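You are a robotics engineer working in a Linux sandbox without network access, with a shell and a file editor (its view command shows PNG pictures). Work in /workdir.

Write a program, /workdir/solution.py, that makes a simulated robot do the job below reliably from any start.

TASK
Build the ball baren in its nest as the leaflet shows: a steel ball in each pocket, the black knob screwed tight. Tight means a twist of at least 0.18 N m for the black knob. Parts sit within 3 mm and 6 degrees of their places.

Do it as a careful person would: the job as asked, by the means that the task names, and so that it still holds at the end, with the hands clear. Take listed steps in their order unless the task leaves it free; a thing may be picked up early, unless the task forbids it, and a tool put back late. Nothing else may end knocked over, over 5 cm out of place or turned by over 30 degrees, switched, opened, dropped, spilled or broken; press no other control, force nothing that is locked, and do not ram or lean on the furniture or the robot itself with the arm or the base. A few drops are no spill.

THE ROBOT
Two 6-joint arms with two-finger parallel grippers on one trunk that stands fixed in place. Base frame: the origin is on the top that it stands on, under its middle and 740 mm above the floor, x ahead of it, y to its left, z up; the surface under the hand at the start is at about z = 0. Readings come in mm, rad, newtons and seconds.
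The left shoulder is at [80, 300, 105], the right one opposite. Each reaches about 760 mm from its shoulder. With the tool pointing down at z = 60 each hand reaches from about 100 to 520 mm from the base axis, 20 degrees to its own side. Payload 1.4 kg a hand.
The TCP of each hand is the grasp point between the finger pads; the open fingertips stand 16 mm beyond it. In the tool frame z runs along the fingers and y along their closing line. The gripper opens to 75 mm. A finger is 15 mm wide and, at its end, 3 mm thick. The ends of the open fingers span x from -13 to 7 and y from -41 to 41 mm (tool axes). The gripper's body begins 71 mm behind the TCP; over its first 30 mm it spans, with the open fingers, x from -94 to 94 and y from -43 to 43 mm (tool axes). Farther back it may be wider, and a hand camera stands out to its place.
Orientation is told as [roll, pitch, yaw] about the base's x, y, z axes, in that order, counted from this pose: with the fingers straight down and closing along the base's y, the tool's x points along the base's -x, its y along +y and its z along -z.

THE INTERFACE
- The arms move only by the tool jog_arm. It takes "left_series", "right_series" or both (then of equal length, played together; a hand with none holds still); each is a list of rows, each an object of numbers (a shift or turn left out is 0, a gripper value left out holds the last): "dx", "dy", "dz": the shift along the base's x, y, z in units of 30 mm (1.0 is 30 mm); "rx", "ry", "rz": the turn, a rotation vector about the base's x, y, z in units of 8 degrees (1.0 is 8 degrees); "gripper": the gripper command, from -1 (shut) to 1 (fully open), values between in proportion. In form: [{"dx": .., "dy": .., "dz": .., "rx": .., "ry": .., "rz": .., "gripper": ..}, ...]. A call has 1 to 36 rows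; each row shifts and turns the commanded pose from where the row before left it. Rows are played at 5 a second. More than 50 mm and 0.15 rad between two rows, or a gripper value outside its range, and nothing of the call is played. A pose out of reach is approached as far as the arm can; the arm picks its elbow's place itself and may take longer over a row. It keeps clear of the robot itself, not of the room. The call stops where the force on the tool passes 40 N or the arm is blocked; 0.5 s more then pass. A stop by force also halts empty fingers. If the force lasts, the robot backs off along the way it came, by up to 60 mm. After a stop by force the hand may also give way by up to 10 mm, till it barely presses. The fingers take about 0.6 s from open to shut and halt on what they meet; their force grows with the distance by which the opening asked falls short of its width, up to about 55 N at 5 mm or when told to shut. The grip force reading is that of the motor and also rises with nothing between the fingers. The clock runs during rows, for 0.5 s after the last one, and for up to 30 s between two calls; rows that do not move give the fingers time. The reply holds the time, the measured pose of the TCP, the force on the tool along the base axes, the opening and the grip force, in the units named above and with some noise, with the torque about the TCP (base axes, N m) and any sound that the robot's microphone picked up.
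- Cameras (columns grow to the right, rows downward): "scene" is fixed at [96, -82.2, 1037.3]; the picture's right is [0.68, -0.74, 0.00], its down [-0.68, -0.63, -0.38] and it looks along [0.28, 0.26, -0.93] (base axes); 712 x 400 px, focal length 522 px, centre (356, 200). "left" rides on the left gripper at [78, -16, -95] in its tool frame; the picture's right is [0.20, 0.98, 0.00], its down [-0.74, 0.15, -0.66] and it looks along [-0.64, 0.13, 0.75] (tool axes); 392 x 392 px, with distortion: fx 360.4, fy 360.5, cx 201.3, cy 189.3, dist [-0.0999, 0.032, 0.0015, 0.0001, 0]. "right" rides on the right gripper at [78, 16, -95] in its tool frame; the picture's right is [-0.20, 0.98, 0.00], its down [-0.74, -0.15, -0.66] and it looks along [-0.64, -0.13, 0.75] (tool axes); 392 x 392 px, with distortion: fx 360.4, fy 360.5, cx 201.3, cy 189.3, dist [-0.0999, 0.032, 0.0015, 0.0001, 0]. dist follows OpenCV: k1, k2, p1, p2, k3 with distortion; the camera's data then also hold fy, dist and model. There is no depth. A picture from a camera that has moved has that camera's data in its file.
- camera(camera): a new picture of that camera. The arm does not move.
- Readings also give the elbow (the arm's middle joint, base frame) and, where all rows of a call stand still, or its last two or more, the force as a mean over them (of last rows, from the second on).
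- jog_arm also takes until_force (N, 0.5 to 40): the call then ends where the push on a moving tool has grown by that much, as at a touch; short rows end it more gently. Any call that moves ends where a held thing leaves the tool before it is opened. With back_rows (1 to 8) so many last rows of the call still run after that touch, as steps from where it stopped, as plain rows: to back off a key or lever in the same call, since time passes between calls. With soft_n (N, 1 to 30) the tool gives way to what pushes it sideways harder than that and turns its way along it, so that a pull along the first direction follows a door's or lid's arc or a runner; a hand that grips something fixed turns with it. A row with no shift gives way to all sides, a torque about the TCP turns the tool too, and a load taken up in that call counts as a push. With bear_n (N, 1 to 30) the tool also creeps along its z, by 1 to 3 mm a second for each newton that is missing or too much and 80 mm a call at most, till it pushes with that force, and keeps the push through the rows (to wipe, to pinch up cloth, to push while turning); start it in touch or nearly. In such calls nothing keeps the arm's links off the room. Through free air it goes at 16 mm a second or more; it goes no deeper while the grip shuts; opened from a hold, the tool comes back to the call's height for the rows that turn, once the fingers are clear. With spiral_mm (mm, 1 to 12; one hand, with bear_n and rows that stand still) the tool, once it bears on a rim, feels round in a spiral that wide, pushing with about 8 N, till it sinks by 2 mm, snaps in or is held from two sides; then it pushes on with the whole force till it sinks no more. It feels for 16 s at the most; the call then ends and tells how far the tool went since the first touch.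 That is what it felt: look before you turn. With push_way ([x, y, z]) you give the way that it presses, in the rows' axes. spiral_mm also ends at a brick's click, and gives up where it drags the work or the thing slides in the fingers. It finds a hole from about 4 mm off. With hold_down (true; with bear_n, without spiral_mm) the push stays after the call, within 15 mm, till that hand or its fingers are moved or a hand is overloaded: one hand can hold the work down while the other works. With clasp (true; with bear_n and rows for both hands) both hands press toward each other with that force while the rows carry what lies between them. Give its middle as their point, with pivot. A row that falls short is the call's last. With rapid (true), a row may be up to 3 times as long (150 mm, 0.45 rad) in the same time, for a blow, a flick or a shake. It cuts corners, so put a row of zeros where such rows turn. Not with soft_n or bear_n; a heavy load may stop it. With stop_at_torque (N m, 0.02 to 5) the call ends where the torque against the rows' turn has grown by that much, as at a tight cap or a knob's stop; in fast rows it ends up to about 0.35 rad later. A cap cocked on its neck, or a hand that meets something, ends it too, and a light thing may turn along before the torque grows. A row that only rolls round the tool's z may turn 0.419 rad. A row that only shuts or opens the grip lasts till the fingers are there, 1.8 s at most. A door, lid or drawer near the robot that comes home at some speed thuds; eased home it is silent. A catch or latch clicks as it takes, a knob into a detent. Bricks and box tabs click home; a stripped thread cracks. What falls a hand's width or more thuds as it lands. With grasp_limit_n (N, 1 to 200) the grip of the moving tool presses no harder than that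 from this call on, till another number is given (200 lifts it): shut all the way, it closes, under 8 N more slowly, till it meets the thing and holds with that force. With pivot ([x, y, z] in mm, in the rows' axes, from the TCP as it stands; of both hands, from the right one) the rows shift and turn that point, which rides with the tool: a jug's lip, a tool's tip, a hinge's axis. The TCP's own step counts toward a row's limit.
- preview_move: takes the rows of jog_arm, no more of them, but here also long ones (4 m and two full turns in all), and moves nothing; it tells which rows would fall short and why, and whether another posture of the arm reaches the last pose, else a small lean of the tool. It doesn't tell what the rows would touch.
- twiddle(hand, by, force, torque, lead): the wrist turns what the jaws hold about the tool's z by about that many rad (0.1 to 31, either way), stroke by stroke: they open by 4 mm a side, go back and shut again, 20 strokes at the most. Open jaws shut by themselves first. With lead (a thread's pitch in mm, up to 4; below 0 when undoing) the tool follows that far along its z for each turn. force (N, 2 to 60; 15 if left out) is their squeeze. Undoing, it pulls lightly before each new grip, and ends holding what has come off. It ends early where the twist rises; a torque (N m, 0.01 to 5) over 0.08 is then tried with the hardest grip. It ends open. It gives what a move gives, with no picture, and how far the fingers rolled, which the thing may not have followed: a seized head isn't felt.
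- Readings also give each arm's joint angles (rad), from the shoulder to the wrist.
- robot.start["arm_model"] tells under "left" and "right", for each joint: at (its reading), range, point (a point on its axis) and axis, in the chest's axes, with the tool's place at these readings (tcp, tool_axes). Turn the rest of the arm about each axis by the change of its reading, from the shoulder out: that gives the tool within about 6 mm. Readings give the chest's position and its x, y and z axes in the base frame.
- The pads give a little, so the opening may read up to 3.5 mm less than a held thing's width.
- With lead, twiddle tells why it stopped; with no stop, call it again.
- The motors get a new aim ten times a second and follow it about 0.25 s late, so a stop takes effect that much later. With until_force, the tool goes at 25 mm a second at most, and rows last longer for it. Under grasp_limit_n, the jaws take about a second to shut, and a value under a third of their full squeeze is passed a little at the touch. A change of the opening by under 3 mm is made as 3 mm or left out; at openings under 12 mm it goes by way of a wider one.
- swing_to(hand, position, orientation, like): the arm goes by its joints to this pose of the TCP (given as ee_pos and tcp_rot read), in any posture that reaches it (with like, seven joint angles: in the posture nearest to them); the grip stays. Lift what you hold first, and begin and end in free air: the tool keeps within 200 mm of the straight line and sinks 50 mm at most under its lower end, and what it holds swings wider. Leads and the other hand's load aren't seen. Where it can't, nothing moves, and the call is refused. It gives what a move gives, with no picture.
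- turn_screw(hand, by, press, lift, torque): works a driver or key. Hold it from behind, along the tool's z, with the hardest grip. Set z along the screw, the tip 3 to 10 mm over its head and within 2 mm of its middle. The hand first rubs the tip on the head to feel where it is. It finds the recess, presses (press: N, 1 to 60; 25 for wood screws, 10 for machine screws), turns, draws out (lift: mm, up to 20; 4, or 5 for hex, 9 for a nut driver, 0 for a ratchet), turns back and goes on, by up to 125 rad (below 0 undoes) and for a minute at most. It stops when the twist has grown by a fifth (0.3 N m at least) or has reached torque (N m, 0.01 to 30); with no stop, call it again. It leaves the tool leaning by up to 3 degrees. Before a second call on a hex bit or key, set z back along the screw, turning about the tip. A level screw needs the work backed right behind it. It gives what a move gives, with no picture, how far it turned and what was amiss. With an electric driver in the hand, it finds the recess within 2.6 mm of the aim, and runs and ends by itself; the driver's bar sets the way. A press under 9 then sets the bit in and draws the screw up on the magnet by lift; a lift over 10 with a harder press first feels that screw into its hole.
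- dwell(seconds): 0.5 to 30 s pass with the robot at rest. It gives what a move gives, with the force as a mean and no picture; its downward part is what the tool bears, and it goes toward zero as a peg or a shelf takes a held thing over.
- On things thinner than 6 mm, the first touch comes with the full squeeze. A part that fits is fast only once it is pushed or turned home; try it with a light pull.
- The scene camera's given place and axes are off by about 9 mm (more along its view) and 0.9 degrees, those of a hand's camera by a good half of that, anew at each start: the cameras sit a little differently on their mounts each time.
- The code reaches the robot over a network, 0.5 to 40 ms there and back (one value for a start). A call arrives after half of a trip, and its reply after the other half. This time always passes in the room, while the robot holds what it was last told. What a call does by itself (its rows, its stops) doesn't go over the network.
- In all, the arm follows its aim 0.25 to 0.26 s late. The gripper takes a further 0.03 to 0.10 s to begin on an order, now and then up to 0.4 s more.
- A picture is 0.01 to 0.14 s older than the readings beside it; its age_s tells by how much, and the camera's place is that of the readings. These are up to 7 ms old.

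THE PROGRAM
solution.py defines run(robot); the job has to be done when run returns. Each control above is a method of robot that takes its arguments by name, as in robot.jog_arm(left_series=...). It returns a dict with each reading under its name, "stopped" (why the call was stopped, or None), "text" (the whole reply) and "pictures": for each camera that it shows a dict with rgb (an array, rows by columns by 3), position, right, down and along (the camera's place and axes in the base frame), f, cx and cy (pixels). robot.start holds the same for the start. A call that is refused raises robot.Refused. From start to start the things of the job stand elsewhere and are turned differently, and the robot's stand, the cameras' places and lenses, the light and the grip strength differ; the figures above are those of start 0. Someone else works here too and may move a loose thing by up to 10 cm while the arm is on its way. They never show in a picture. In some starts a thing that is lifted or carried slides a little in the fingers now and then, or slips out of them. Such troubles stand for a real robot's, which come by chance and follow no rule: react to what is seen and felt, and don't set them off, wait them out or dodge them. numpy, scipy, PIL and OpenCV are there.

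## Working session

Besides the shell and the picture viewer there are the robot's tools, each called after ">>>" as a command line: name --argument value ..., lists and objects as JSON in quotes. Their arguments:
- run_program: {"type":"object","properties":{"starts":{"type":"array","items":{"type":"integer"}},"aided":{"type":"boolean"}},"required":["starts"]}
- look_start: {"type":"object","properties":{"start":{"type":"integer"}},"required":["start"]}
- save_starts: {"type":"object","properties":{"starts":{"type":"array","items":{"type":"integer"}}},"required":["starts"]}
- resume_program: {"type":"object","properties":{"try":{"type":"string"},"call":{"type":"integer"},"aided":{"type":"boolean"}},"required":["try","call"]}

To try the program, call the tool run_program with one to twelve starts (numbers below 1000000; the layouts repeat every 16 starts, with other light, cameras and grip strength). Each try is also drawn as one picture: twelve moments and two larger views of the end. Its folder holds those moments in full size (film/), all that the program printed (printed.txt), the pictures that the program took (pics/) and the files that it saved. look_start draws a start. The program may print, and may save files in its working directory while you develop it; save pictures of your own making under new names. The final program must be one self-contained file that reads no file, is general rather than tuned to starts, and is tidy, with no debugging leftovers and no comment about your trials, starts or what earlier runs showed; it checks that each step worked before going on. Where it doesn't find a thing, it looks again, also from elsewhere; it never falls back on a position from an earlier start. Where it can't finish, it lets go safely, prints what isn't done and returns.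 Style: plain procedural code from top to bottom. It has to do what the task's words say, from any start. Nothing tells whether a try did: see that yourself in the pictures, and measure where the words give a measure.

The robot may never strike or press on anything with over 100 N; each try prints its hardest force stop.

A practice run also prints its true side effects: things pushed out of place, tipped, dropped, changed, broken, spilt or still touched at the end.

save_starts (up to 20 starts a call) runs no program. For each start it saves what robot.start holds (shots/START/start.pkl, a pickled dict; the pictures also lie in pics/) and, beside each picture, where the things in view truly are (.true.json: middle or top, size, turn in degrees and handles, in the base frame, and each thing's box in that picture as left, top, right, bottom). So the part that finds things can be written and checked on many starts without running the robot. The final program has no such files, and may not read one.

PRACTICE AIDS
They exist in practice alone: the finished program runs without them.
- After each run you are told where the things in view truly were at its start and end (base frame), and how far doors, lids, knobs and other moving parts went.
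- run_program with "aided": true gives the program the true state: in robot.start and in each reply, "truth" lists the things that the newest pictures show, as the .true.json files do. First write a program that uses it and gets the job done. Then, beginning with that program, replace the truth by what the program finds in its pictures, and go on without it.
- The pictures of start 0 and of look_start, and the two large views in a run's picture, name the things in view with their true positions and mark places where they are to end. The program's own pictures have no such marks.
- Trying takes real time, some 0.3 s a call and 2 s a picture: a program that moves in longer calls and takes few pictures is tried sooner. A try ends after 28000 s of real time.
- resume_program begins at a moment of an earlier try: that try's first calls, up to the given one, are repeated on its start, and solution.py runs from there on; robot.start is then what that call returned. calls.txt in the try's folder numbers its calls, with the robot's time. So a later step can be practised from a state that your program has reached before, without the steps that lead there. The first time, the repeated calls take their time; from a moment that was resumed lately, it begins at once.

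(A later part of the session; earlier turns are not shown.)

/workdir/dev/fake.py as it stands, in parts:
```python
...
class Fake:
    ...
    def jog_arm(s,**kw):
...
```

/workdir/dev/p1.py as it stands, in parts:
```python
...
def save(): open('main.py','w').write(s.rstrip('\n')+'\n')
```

View /workdir/dev/s65.png

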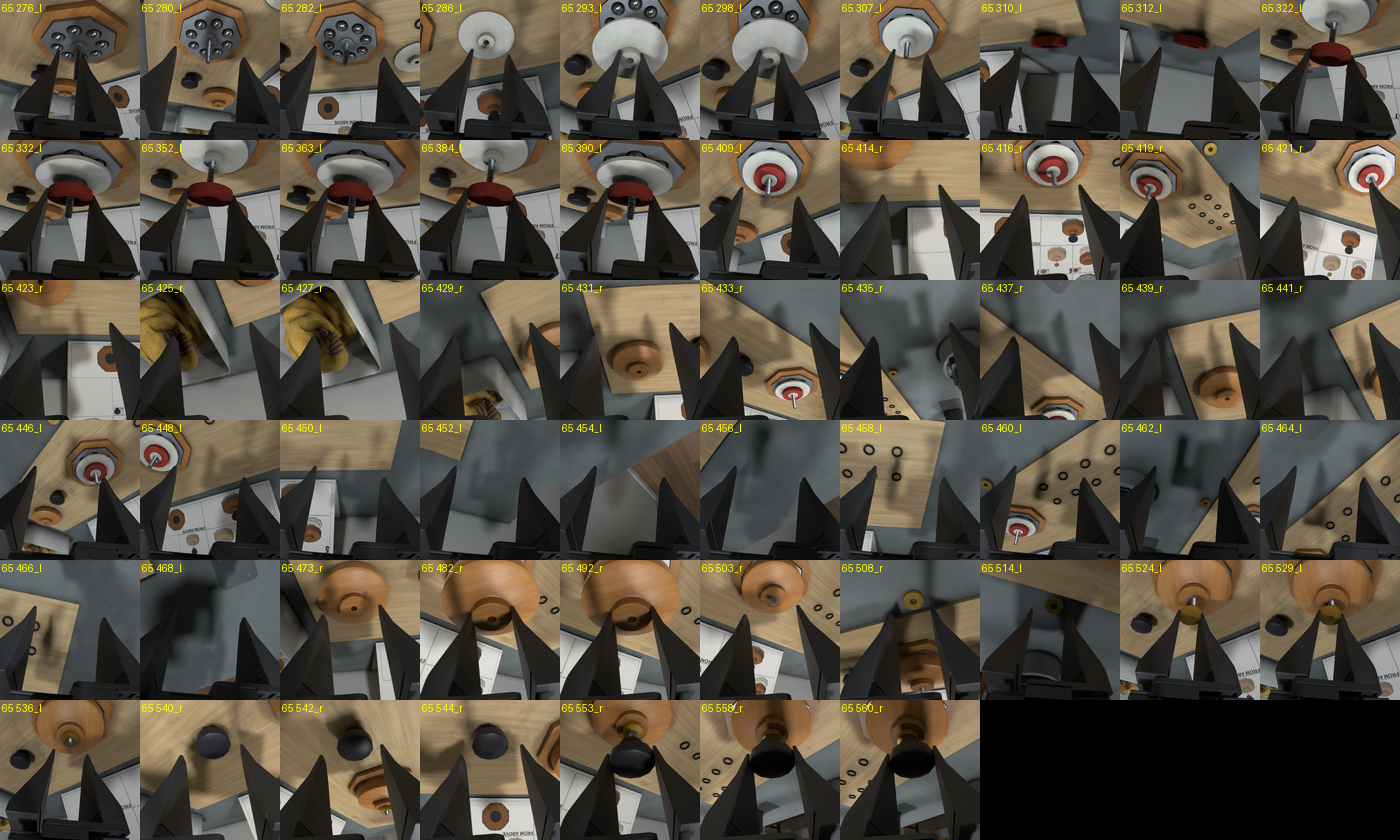

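View /workdir/dev/s68.png

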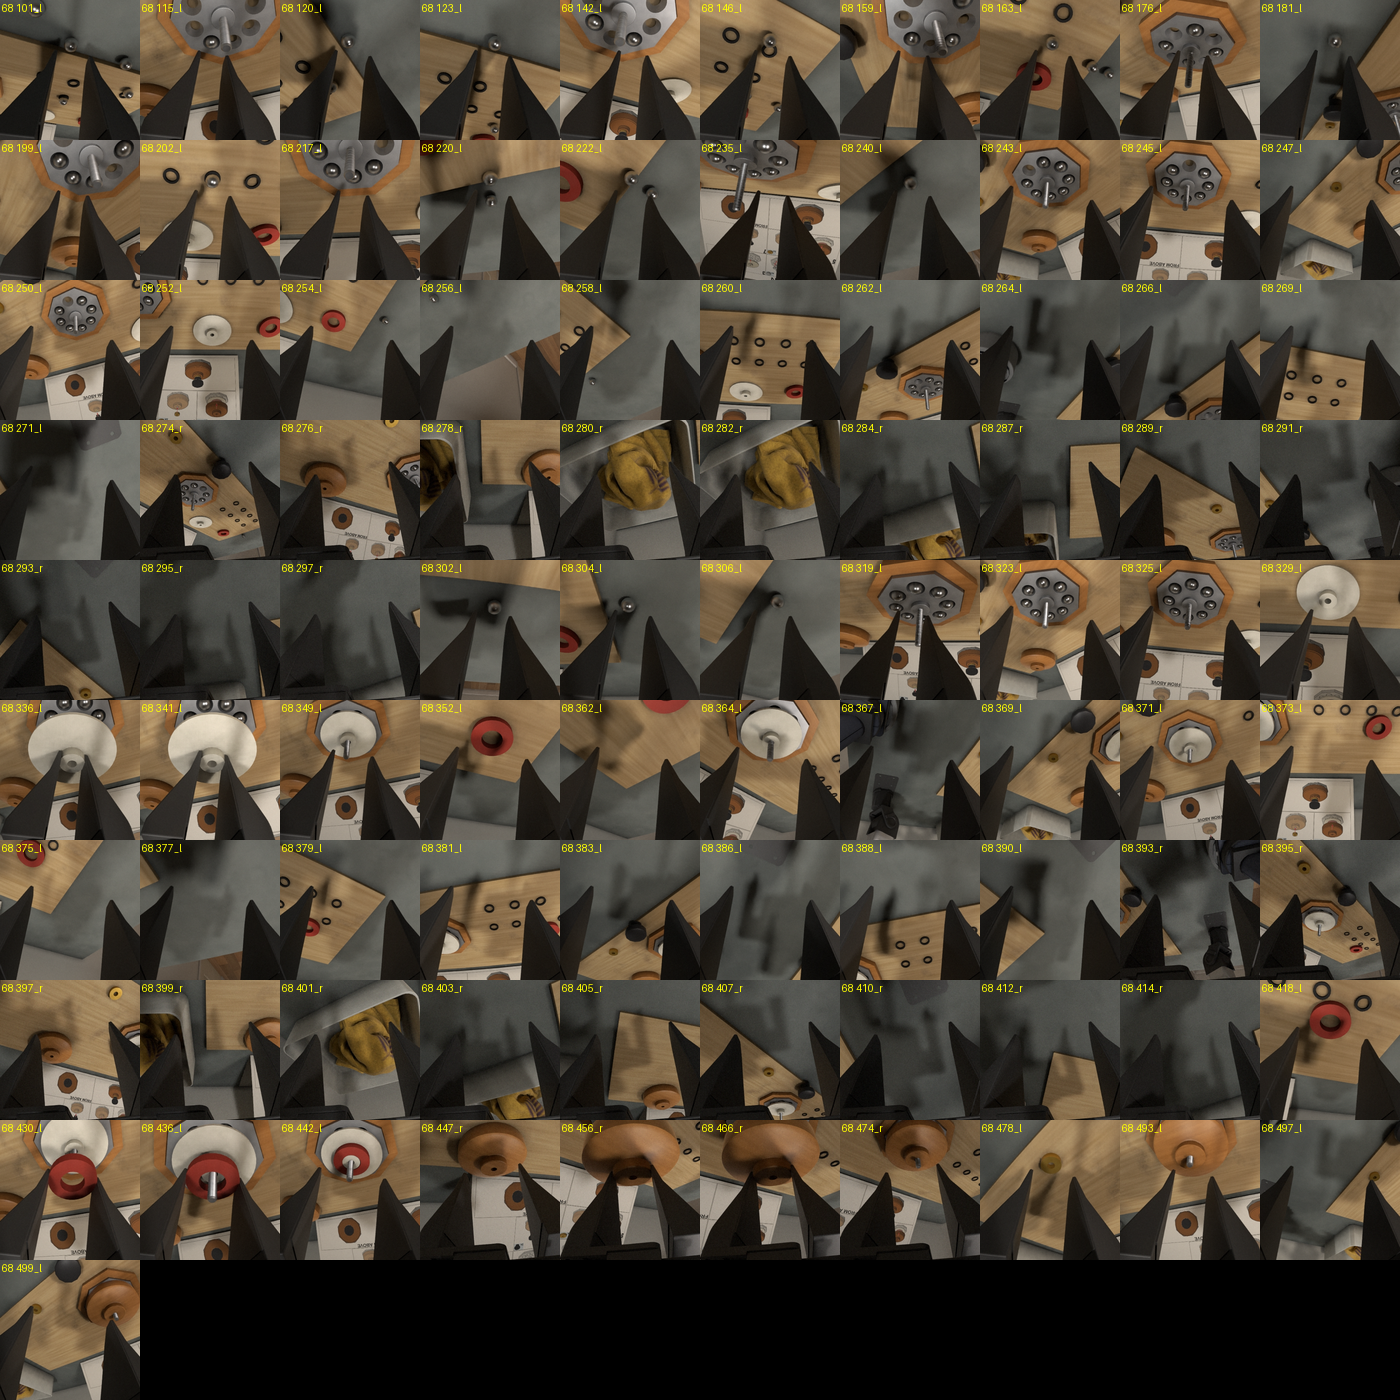

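View /workdir/dev/s66.png

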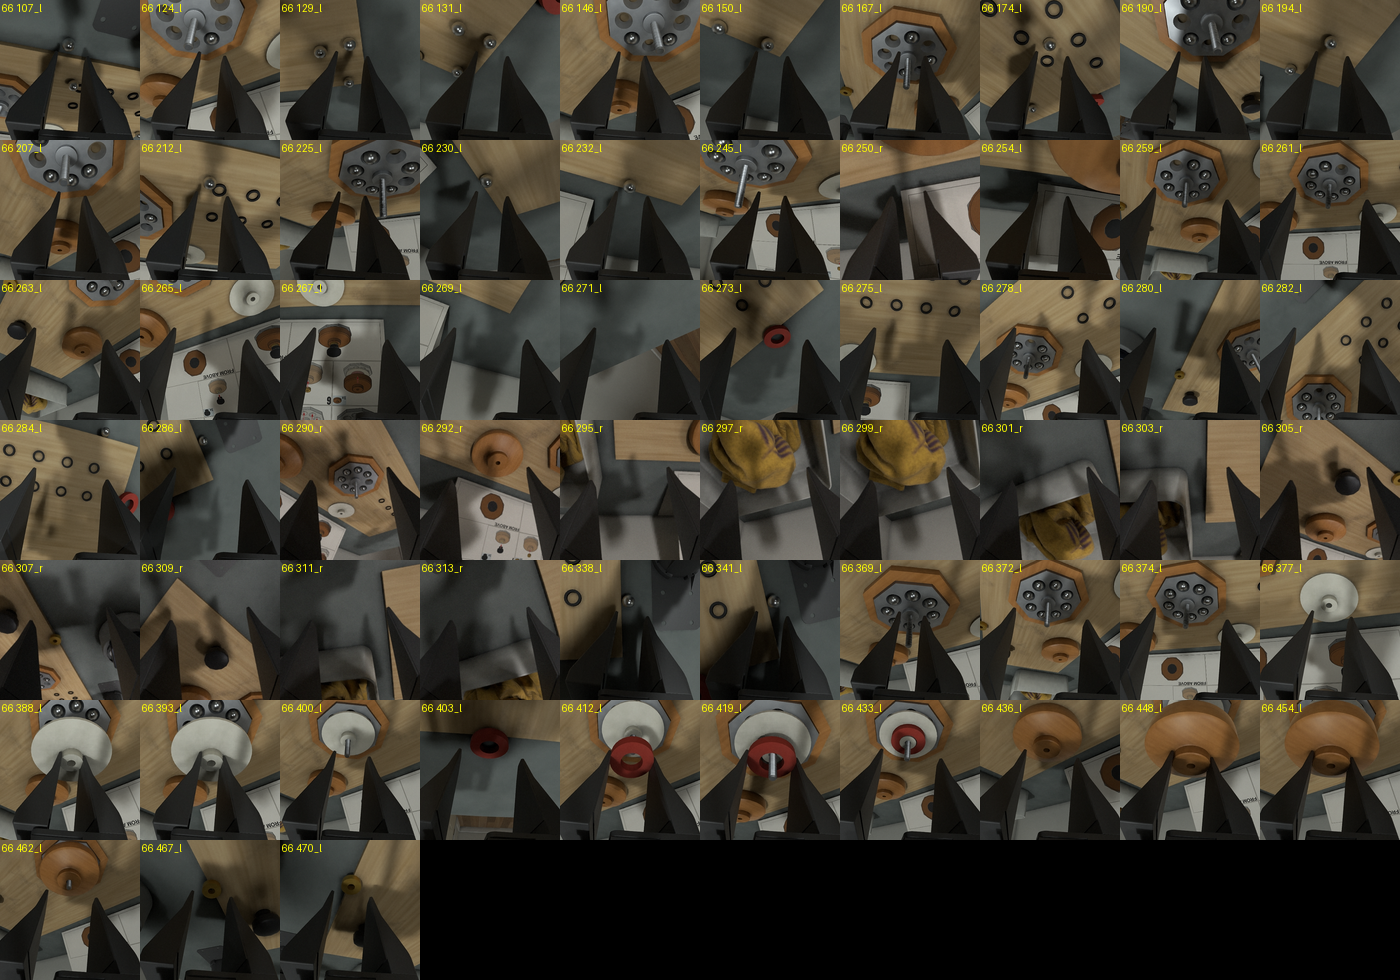

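View /workdir/dev/s61.png

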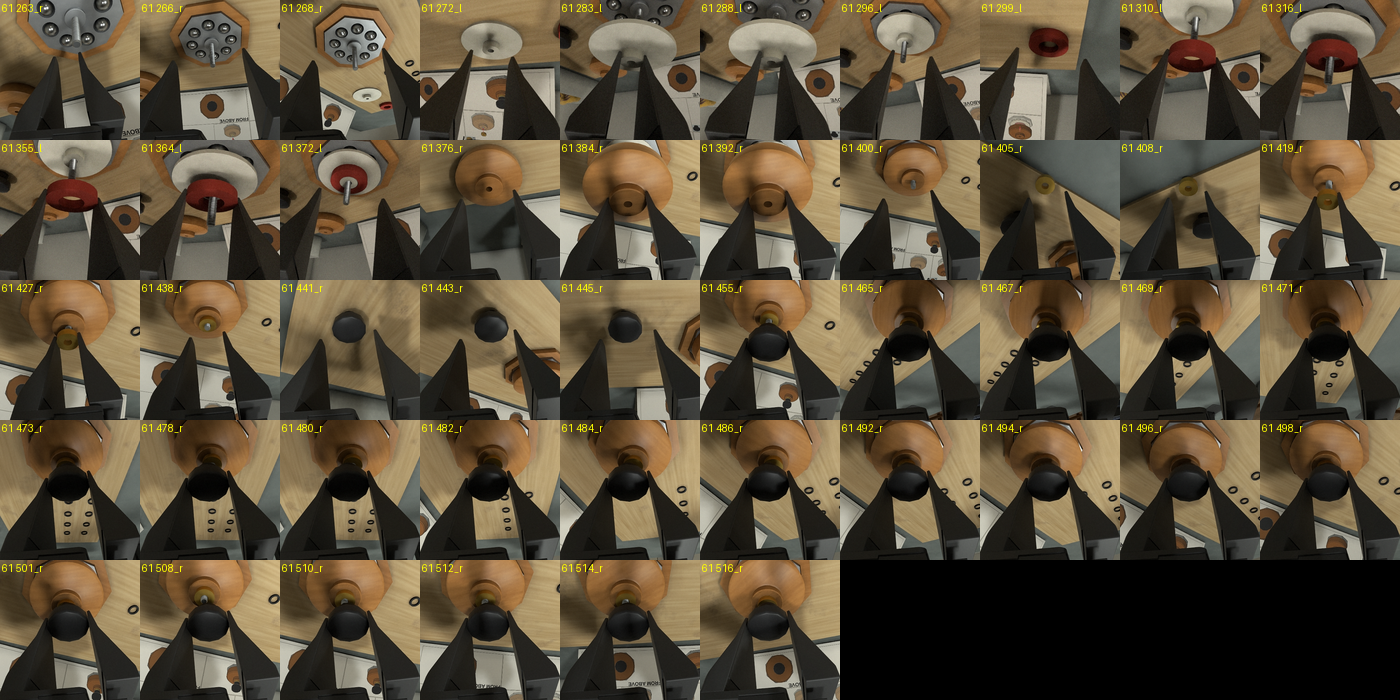

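```bash
cd /workdir; tail -22 runs/038_start64/calls.txt; sed -n 196,292p solution.py | head -100; sed -n 1280,1289p solution.py
```

```text
487 854.0 s camera
488 855.2 s jog_arm
489 858.2 s jog_arm
490 865.1 s jog_arm
491 866.0 s jog_arm
492 872.9 s jog_arm
493 872.9 s camera
494 875.7 s jog_arm
495 882.6 s jog_arm
496 883.5 s jog_arm
497 890.4 s jog_arm
498 890.4 s camera
499 891.6 s jog_arm
500 894.3 s jog_arm
501 901.6 s jog_arm
502 902.8 s jog_arm
503 903.9 s jog_arm
504 905.0 s jog_arm
505 906.1 s jog_arm
506 907.1 s jog_arm
507 913.6 s jog_arm
508 914.8 s jog_arm


def play(job, arm, rows, **options):
    """Plays rows in as many calls as they need; tells why the arm stopped, if it did."""
    for first in range(0, len(rows), 36):
        job['reply'] = job['robot'].jog_arm(**{arm['name'] + '_series': rows[first:first + 36]}, **options)
        if job['reply']['stopped']:
            break
    return job['reply']['stopped']


def legs(arm, stations, stride):
    """Joint readings along a way through the stations; the height changes evenly on each leg."""
    way = [stations[:1]]
    for a, b in zip(stations[:-1], stations[1:]):
        ends = true_chain(arm, np.array([a, b]))[0]
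        length = norm(ends[1, :3, 3] - ends[0, :3, 3])
        angle = max(norm(turn_vector(ends[1, :3, :3] @ ends[0, :3, :3].T)), np.abs(b - a).max())
        count = int(np.ceil(max(length / stride, angle / min(0.11, stride / 150), 1)))
        share = np.arange(1, count + 1)[:, None] / count
        joints = a + share * (b - a)
        goals = true_chain(arm, joints)[0]
        line = ends[0, :3, 3] + share * (ends[1, :3, 3] - ends[0, :3, 3])
        straight = slice(0, 3) if norm(ends[1, :2, 3] - ends[0, :2, 3]) < 80 else slice(2, 3)
        goals[:, straight, 3] = line[:, straight]
        way.append(solve(arm, goals, joints, margin=0.02)[0])
    return np.concatenate(way)


def follow(job, arm, way, rest=2, **options):
    poses = chain(arm, way)[0]
    poses[0] = tool_reading(job['reply'], arm['name'])
    return play(job, arm, rows_between(poses) + [{}] * rest, **options)


def move(job, arm, goal, stride=10.0, rest=2, **options):
    """A short straight move to a true tool pose."""
    here = joints_now(job, arm)
    way = legs(arm, np.array([here, solve(arm, goal, here, margin=0.02)[0]]), stride)
    return follow(job, arm, way, rest, **options)


def with_still_wrist(job, arm, point, shift):
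    """The tool pose that shifts a point of the tool a little, by the first three joints alone where they can do it."""
    now, (pose, points, axes) = tool_now(job, arm), true_chain(arm, joints_now(job, arm))
    steps = np.linalg.solve(np.cross(axes[:3], place(pose, [point]) - points[:3]).T, shift)
    rotation = turn(steps @ axes[:3] * (np.abs(steps).max() < 0.012 * norm(shift))) @ now[:3, :3]
    return frame(rotation, place(now, [point])[0] + shift - rotation @ point)


def settle(job, arm, goal, tolerance=0.6, tries=5, point=FINGERTIPS):
    """Corrects for the soft joints till a point of the tool is at its goal; returns the miss that is left."""
    start, asked = place(tool_now(job, arm), [point])[0], np.zeros(3)
    for attempt in range(tries + 1):
        now = tool_now(job, arm)
        spot = place(now, [point])[0]
        miss = place(goal, [point])[0] - spot
        askew = np.degrees(norm(turn_vector(goal[:3, :3] @ now[:3, :3].T)))
        blocked = norm(start + asked - spot) > 6
        if (norm(miss) < tolerance and askew < 2) or blocked or attempt == tries:
            return norm(miss)
        coarse = askew > 1.5 or norm(miss) > 6
        move(job, arm, goal if coarse else with_still_wrist(job, arm, point, miss), stride=3, rest=1, until_force=14)
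        asked += miss


def rise(job, arm, height):
    """Goes straight up till the fingertips are at this height, leaning the hand as far as its reach demands."""
    for _ in range(3):
        now = tool_now(job, arm)
        tips = place(now, [FINGERTIPS])[0]
        if tips[2] > height - 4:
            return
        tips[2] = height
        hinge = unit(np.cross(tips - foot_of(arm), UP))
        rotations = turn(np.multiply.outer(rad(np.arange(0, 30, 2.0)), hinge)) @ now[:3, :3]
        goals = frame(rotations, tips - rotations @ FINGERTIPS)
        move(job, arm, goals[np.argmax(solve(arm, goals, np.tile(joints_now(job, arm), (len(goals), 1)))[1] < 0.5)], 6)


def set_opening(job, arm, width):
    if abs(width - arm['opening']) > 0.5:
        arm['opening'], arm['load'] = width, None
        play(job, arm, [{'gripper': float(np.clip(width / 37.5 - 1, -1, 1))}])


# ---------------------------------------------------------------- cameras and edges

def project(lens, points):
    depth = np.maximum(points[..., 2], 1e-3)
    x, y = np.clip(points[..., 0] / depth, -1.5, 1.5), np.clip(points[..., 1] / depth, -1.5, 1.5)
    k1, k2, p1, p2 = lens.get('dist', np.zeros(5))[:4]
    r2 = x * x + y * y
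    scale = 1 + k1 * r2 + k2 * r2 * r2
    return np.stack([lens['f'] * (x * scale + 2 * p1 * x * y + p2 * (r2 + 2 * x * x)) + lens['cx'],
                     lens.get('fy', lens['f']) * (y * scale + p1 * (r2 + 2 * y * y) + 2 * p2 * x * y) + lens['cy']], -1)



def squeeze(job, arm, force, sink=0.0):
    """Shuts the grip; a rolled hand sinks meanwhile, since its lower finger rises as it closes."""
    arm['opening'] = 0.0
    if sink > 0.5:
        play(job, arm, [{'dz': -sink / 30}, {}])
    play(job, arm, [{'gripper': -1.0}] + [{}] * 5, grasp_limit_n=force)
```

```bash
cd /workdir; cp solution.py dev/main_038.py; cat > solution.py <<'E'
def run(robot):
    def show(tag, r):
        print(tag, 'tz', r['left_ft_torque'][2], 'yaw', r['left_tcp_rot'][2], 'width', r['left_grip_width'])
    show('end of last stroke', robot.start)
    show('held', robot.dwell(seconds=1.0))
    show('opened', robot.jog_arm(left_series=[{'gripper': 0.9}, {}, {}]))
    show('up', robot.jog_arm(left_series=[{'dz': 0.5}] * 3 + [{}]))
    show('back', robot.jog_arm(left_series=[{'rz': 0.75}] * 4 + [{}]))
    for i in range(6):
        show('free turn', robot.jog_arm(left_series=[{'rz': -0.25}] * 2 + [{}]))
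E
```

```text
(no output)
```

>>> resume_program --try "038_start64" --call 505

```text
start 64: the program ran to its end; ended at 919 s after 10 calls; force stops 0; side effects: none; picture: runs/039_start64/film.png
truly, at the start (base frame, mm): steel ball middle [224.0, 239.0, 8.0], turned -55.0 degrees; steel ball middle [290.0, 263.0, 17.0], turned -90.0 degrees; steel ball middle [322.0, 314.0, 17.0], turned -113.0 degrees; steel ball middle [251.0, 285.0, 17.0], turned 150.0 degrees; steel ball middle [323.0, 203.0, 17.0], turned -148.0 degrees; steel ball middle [373.0, 342.0, 17.0], turned 34.0 degrees; steel ball middle [374.0, 446.0, 8.0], turned -168.0 degrees; steel ball middle [392.0, 378.0, 17.0], turned 176.0 degrees; white thrust disc middle [441.0, 199.0, 16.0], turned 177.0 degrees; red cushion ring middle [432.0, 452.0, 10.0], turned 104.0 degrees; beech cover middle [446.0, -120.0, 28.0], turned -117.0 degrees; brass collar middle [215.0, -45.0, 4.0], turned 78.0 degrees; black knob middle [157.0, 135.0, 16.0], turned -71.0 degrees; yellow t-shirt middle [472.0, -397.0, 35.0], its own corners (two of the hem, then the upper outer ends) [[395.0, -404.0, 5.0], [467.0, -395.0, 6.0], [523.0, -498.0, 5.0], [418.0, -322.0, 5.0]], the middle of its top edge [558.0, -421.0, 9.0], 21% lying open; washing tub middle [470.0, -410.0, 43.0], turned -90.0 degrees; ball plate middle [350.0, 90.0, 44.0], turned -90.0 degrees
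truly, at the end (base frame, mm): steel ball middle [326.0, 68.0, 20.0], turned -23.0 degrees; steel ball middle [373.0, 67.0, 20.0], turned 138.0 degrees; white thrust disc middle [350.0, 91.0, 35.0], turned 156.0 degrees; red cushion ring middle [349.0, 91.0, 37.0], turned -7.0 degrees; beech cover middle [350.0, 91.0, 42.0], turned -99.0 degrees; brass collar middle [350.0, 91.0, 64.0], turned 21.0 degrees; black knob middle [350.0, 91.0, 84.0], turned 119.0 degrees; ball plate middle [350.0, 91.0, 44.0], turned -92.0 degrees; baren work board middle [375.0, 91.0, 10.0], turned -90.0 degrees; yellow t-shirt middle [472.0, -397.0, 35.0], its own corners (two of the hem, then the upper outer ends) [[395.0, -404.0, 5.0], [467.0, -395.0, 6.0], [523.0, -498.0, 5.0], [418.0, -322.0, 5.0]], the middle of its top edge [558.0, -421.0, 9.0], 21% lying open; washing tub middle [470.0, -410.0, 43.0], turned -90.0 degrees; ball baren leaflet middle [640.0, 115.0, 133.0], turned -87.0 degrees
end of last stroke tz 0.65 yaw -2.279 width 42.8
held tz 0.6 yaw -2.288 width 42.8
opened tz -0.02 yaw -2.285 width 70.8
up tz 0.0 yaw -2.283 width 70.8
back tz -0.04 yaw -1.883 width 70.8
free turn tz 0.03 yaw -1.929 width 70.8
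free turn tz 0.05 yaw -2.0 width 70.8
free turn tz 0.06 yaw -2.068 width 70.8
free turn tz 0.03 yaw -2.136 width 70.8
free turn tz 0.02 yaw -2.208 width 70.8
free turn tz 0.09 yaw -2.276 width 70.8
```

```bash
cd /workdir; cp dev/main_038.py solution.py; cmp solution.py runs/038_start73/solution.py && echo "restored, identical to the tried version"
```

```text
restored, identical to the tried version
```

```bash
cd /workdir; for d in runs/038_*; do cmp solution.py $d/solution.py || echo DIFF $d; done; wc -l solution.py; grep -n "open(\|truth\|pickle\|imwrite\|print(" solution.py
python3 - <<'E'
import glob
from PIL import Image, ImageDraw
def sheet(starts,out,S=88,n=16):
    rows=[]
    for s in starts:
        fs=[f for f in sorted(glob.glob(f'runs/038_start{s}/pics/*.png')) if int(f.split('/')[-1][:3])>=96 and 'scene' not in f]
        print(s,len(fs))
        M=Image.new('RGB',(S*n,S*((len(fs)+n-1)//n)+4))
        for i,f in enumerate(fs):
            t=Image.open(f).convert('RGB').resize((S,S),Image.LANCZOS)
            ImageDraw.Draw(t).text((2,S-12),f'{s} '+f.split('/')[-1][:5],fill=(255,255,0))
            M.paste(t,(S*(i%n),S*(i//n)))
        rows.append(M)
    A=Image.new('RGB',(S*n,sum(r.height for r in rows))); y=0
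    for r in rows: A.paste(r,(0,y)); y+=r.height
    A.save(out)
sheet([62,64,67],'dev/sa.png'); sheet([69,70,71],'dev/sb.png'); sheet([72,73],'dev/sc.png')
E
```

```text
1814 solution.py
1808:        print('The ball baren is built and its knob is tight.')
1811:        print('Stopped: %s. Not in place: %s.' % (trouble, ', '.join(missing)))
62 62
64 66
67 57
69 87
70 64
71 63
72 58
73 83
```

View /workdir/dev/sa.png

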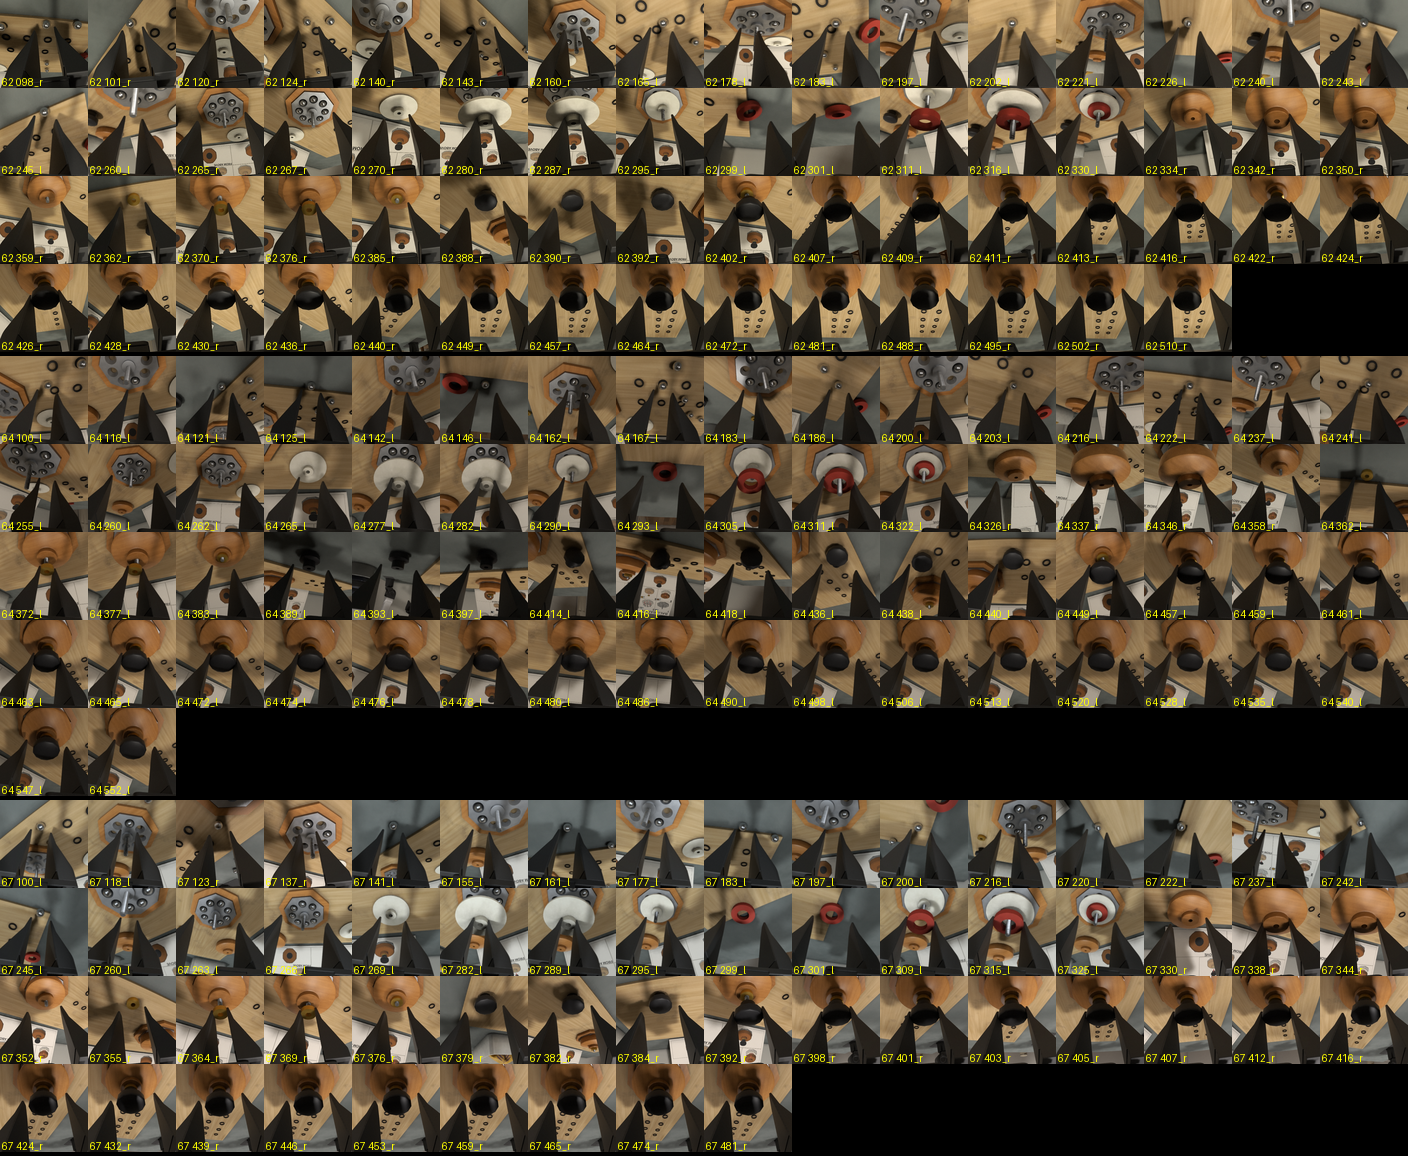

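View /workdir/dev/sb.png

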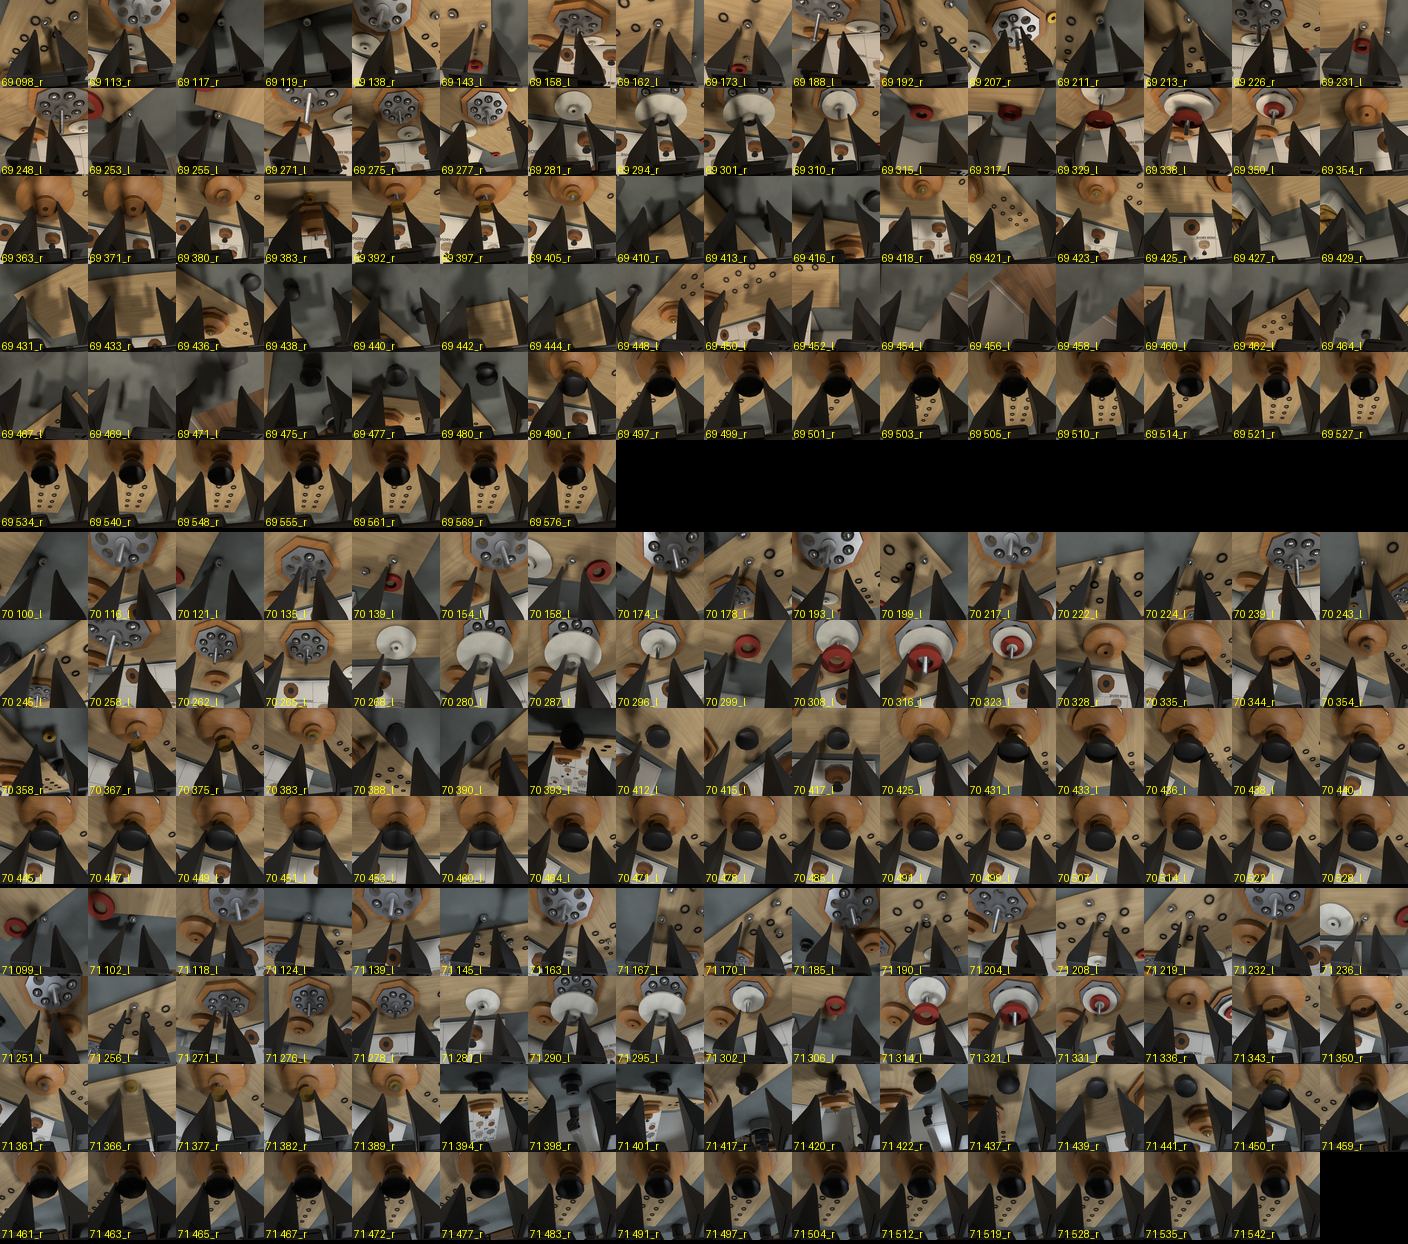

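View /workdir/dev/sc.png

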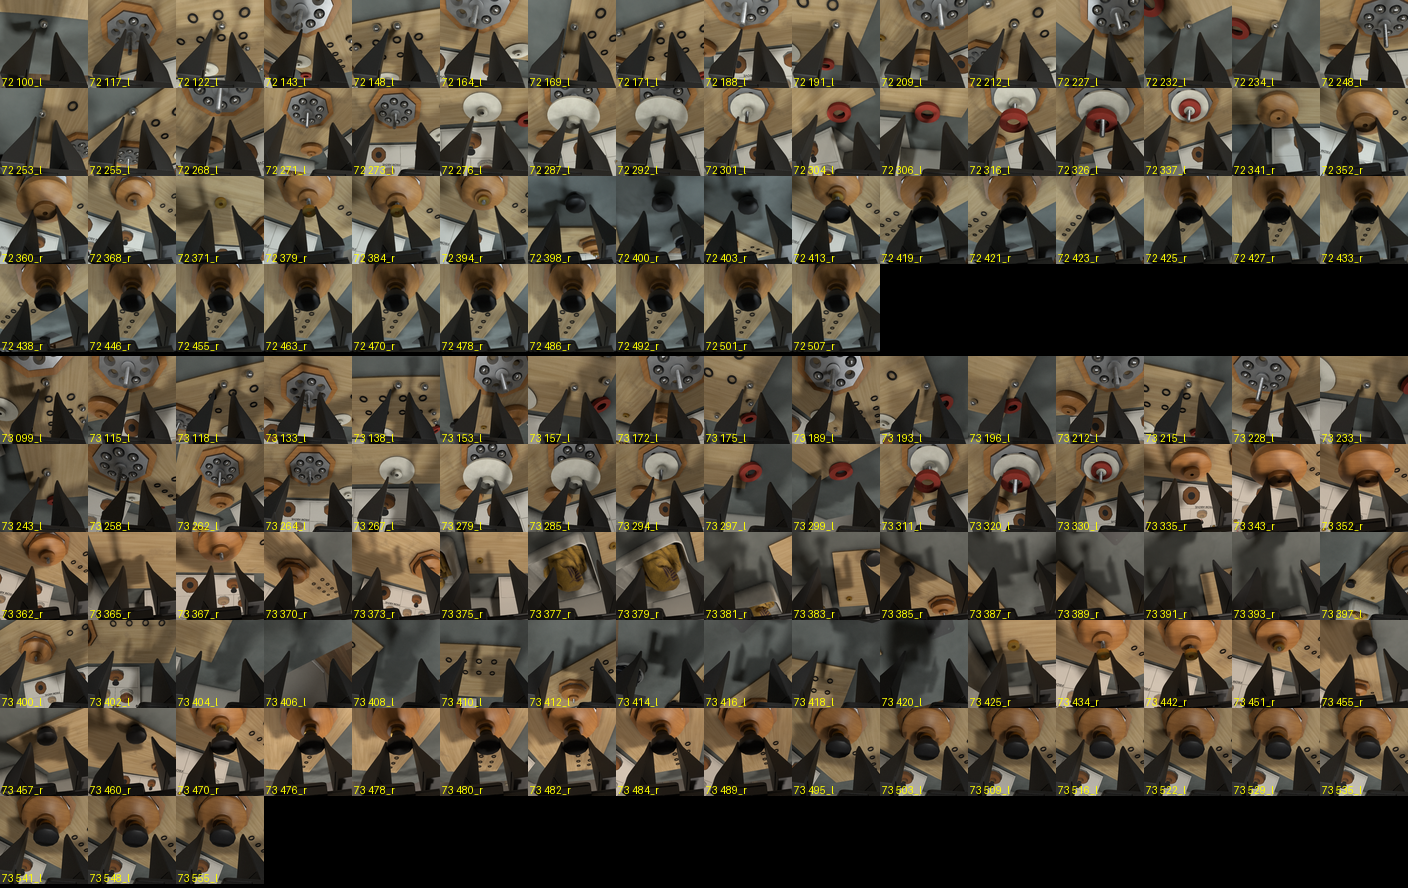

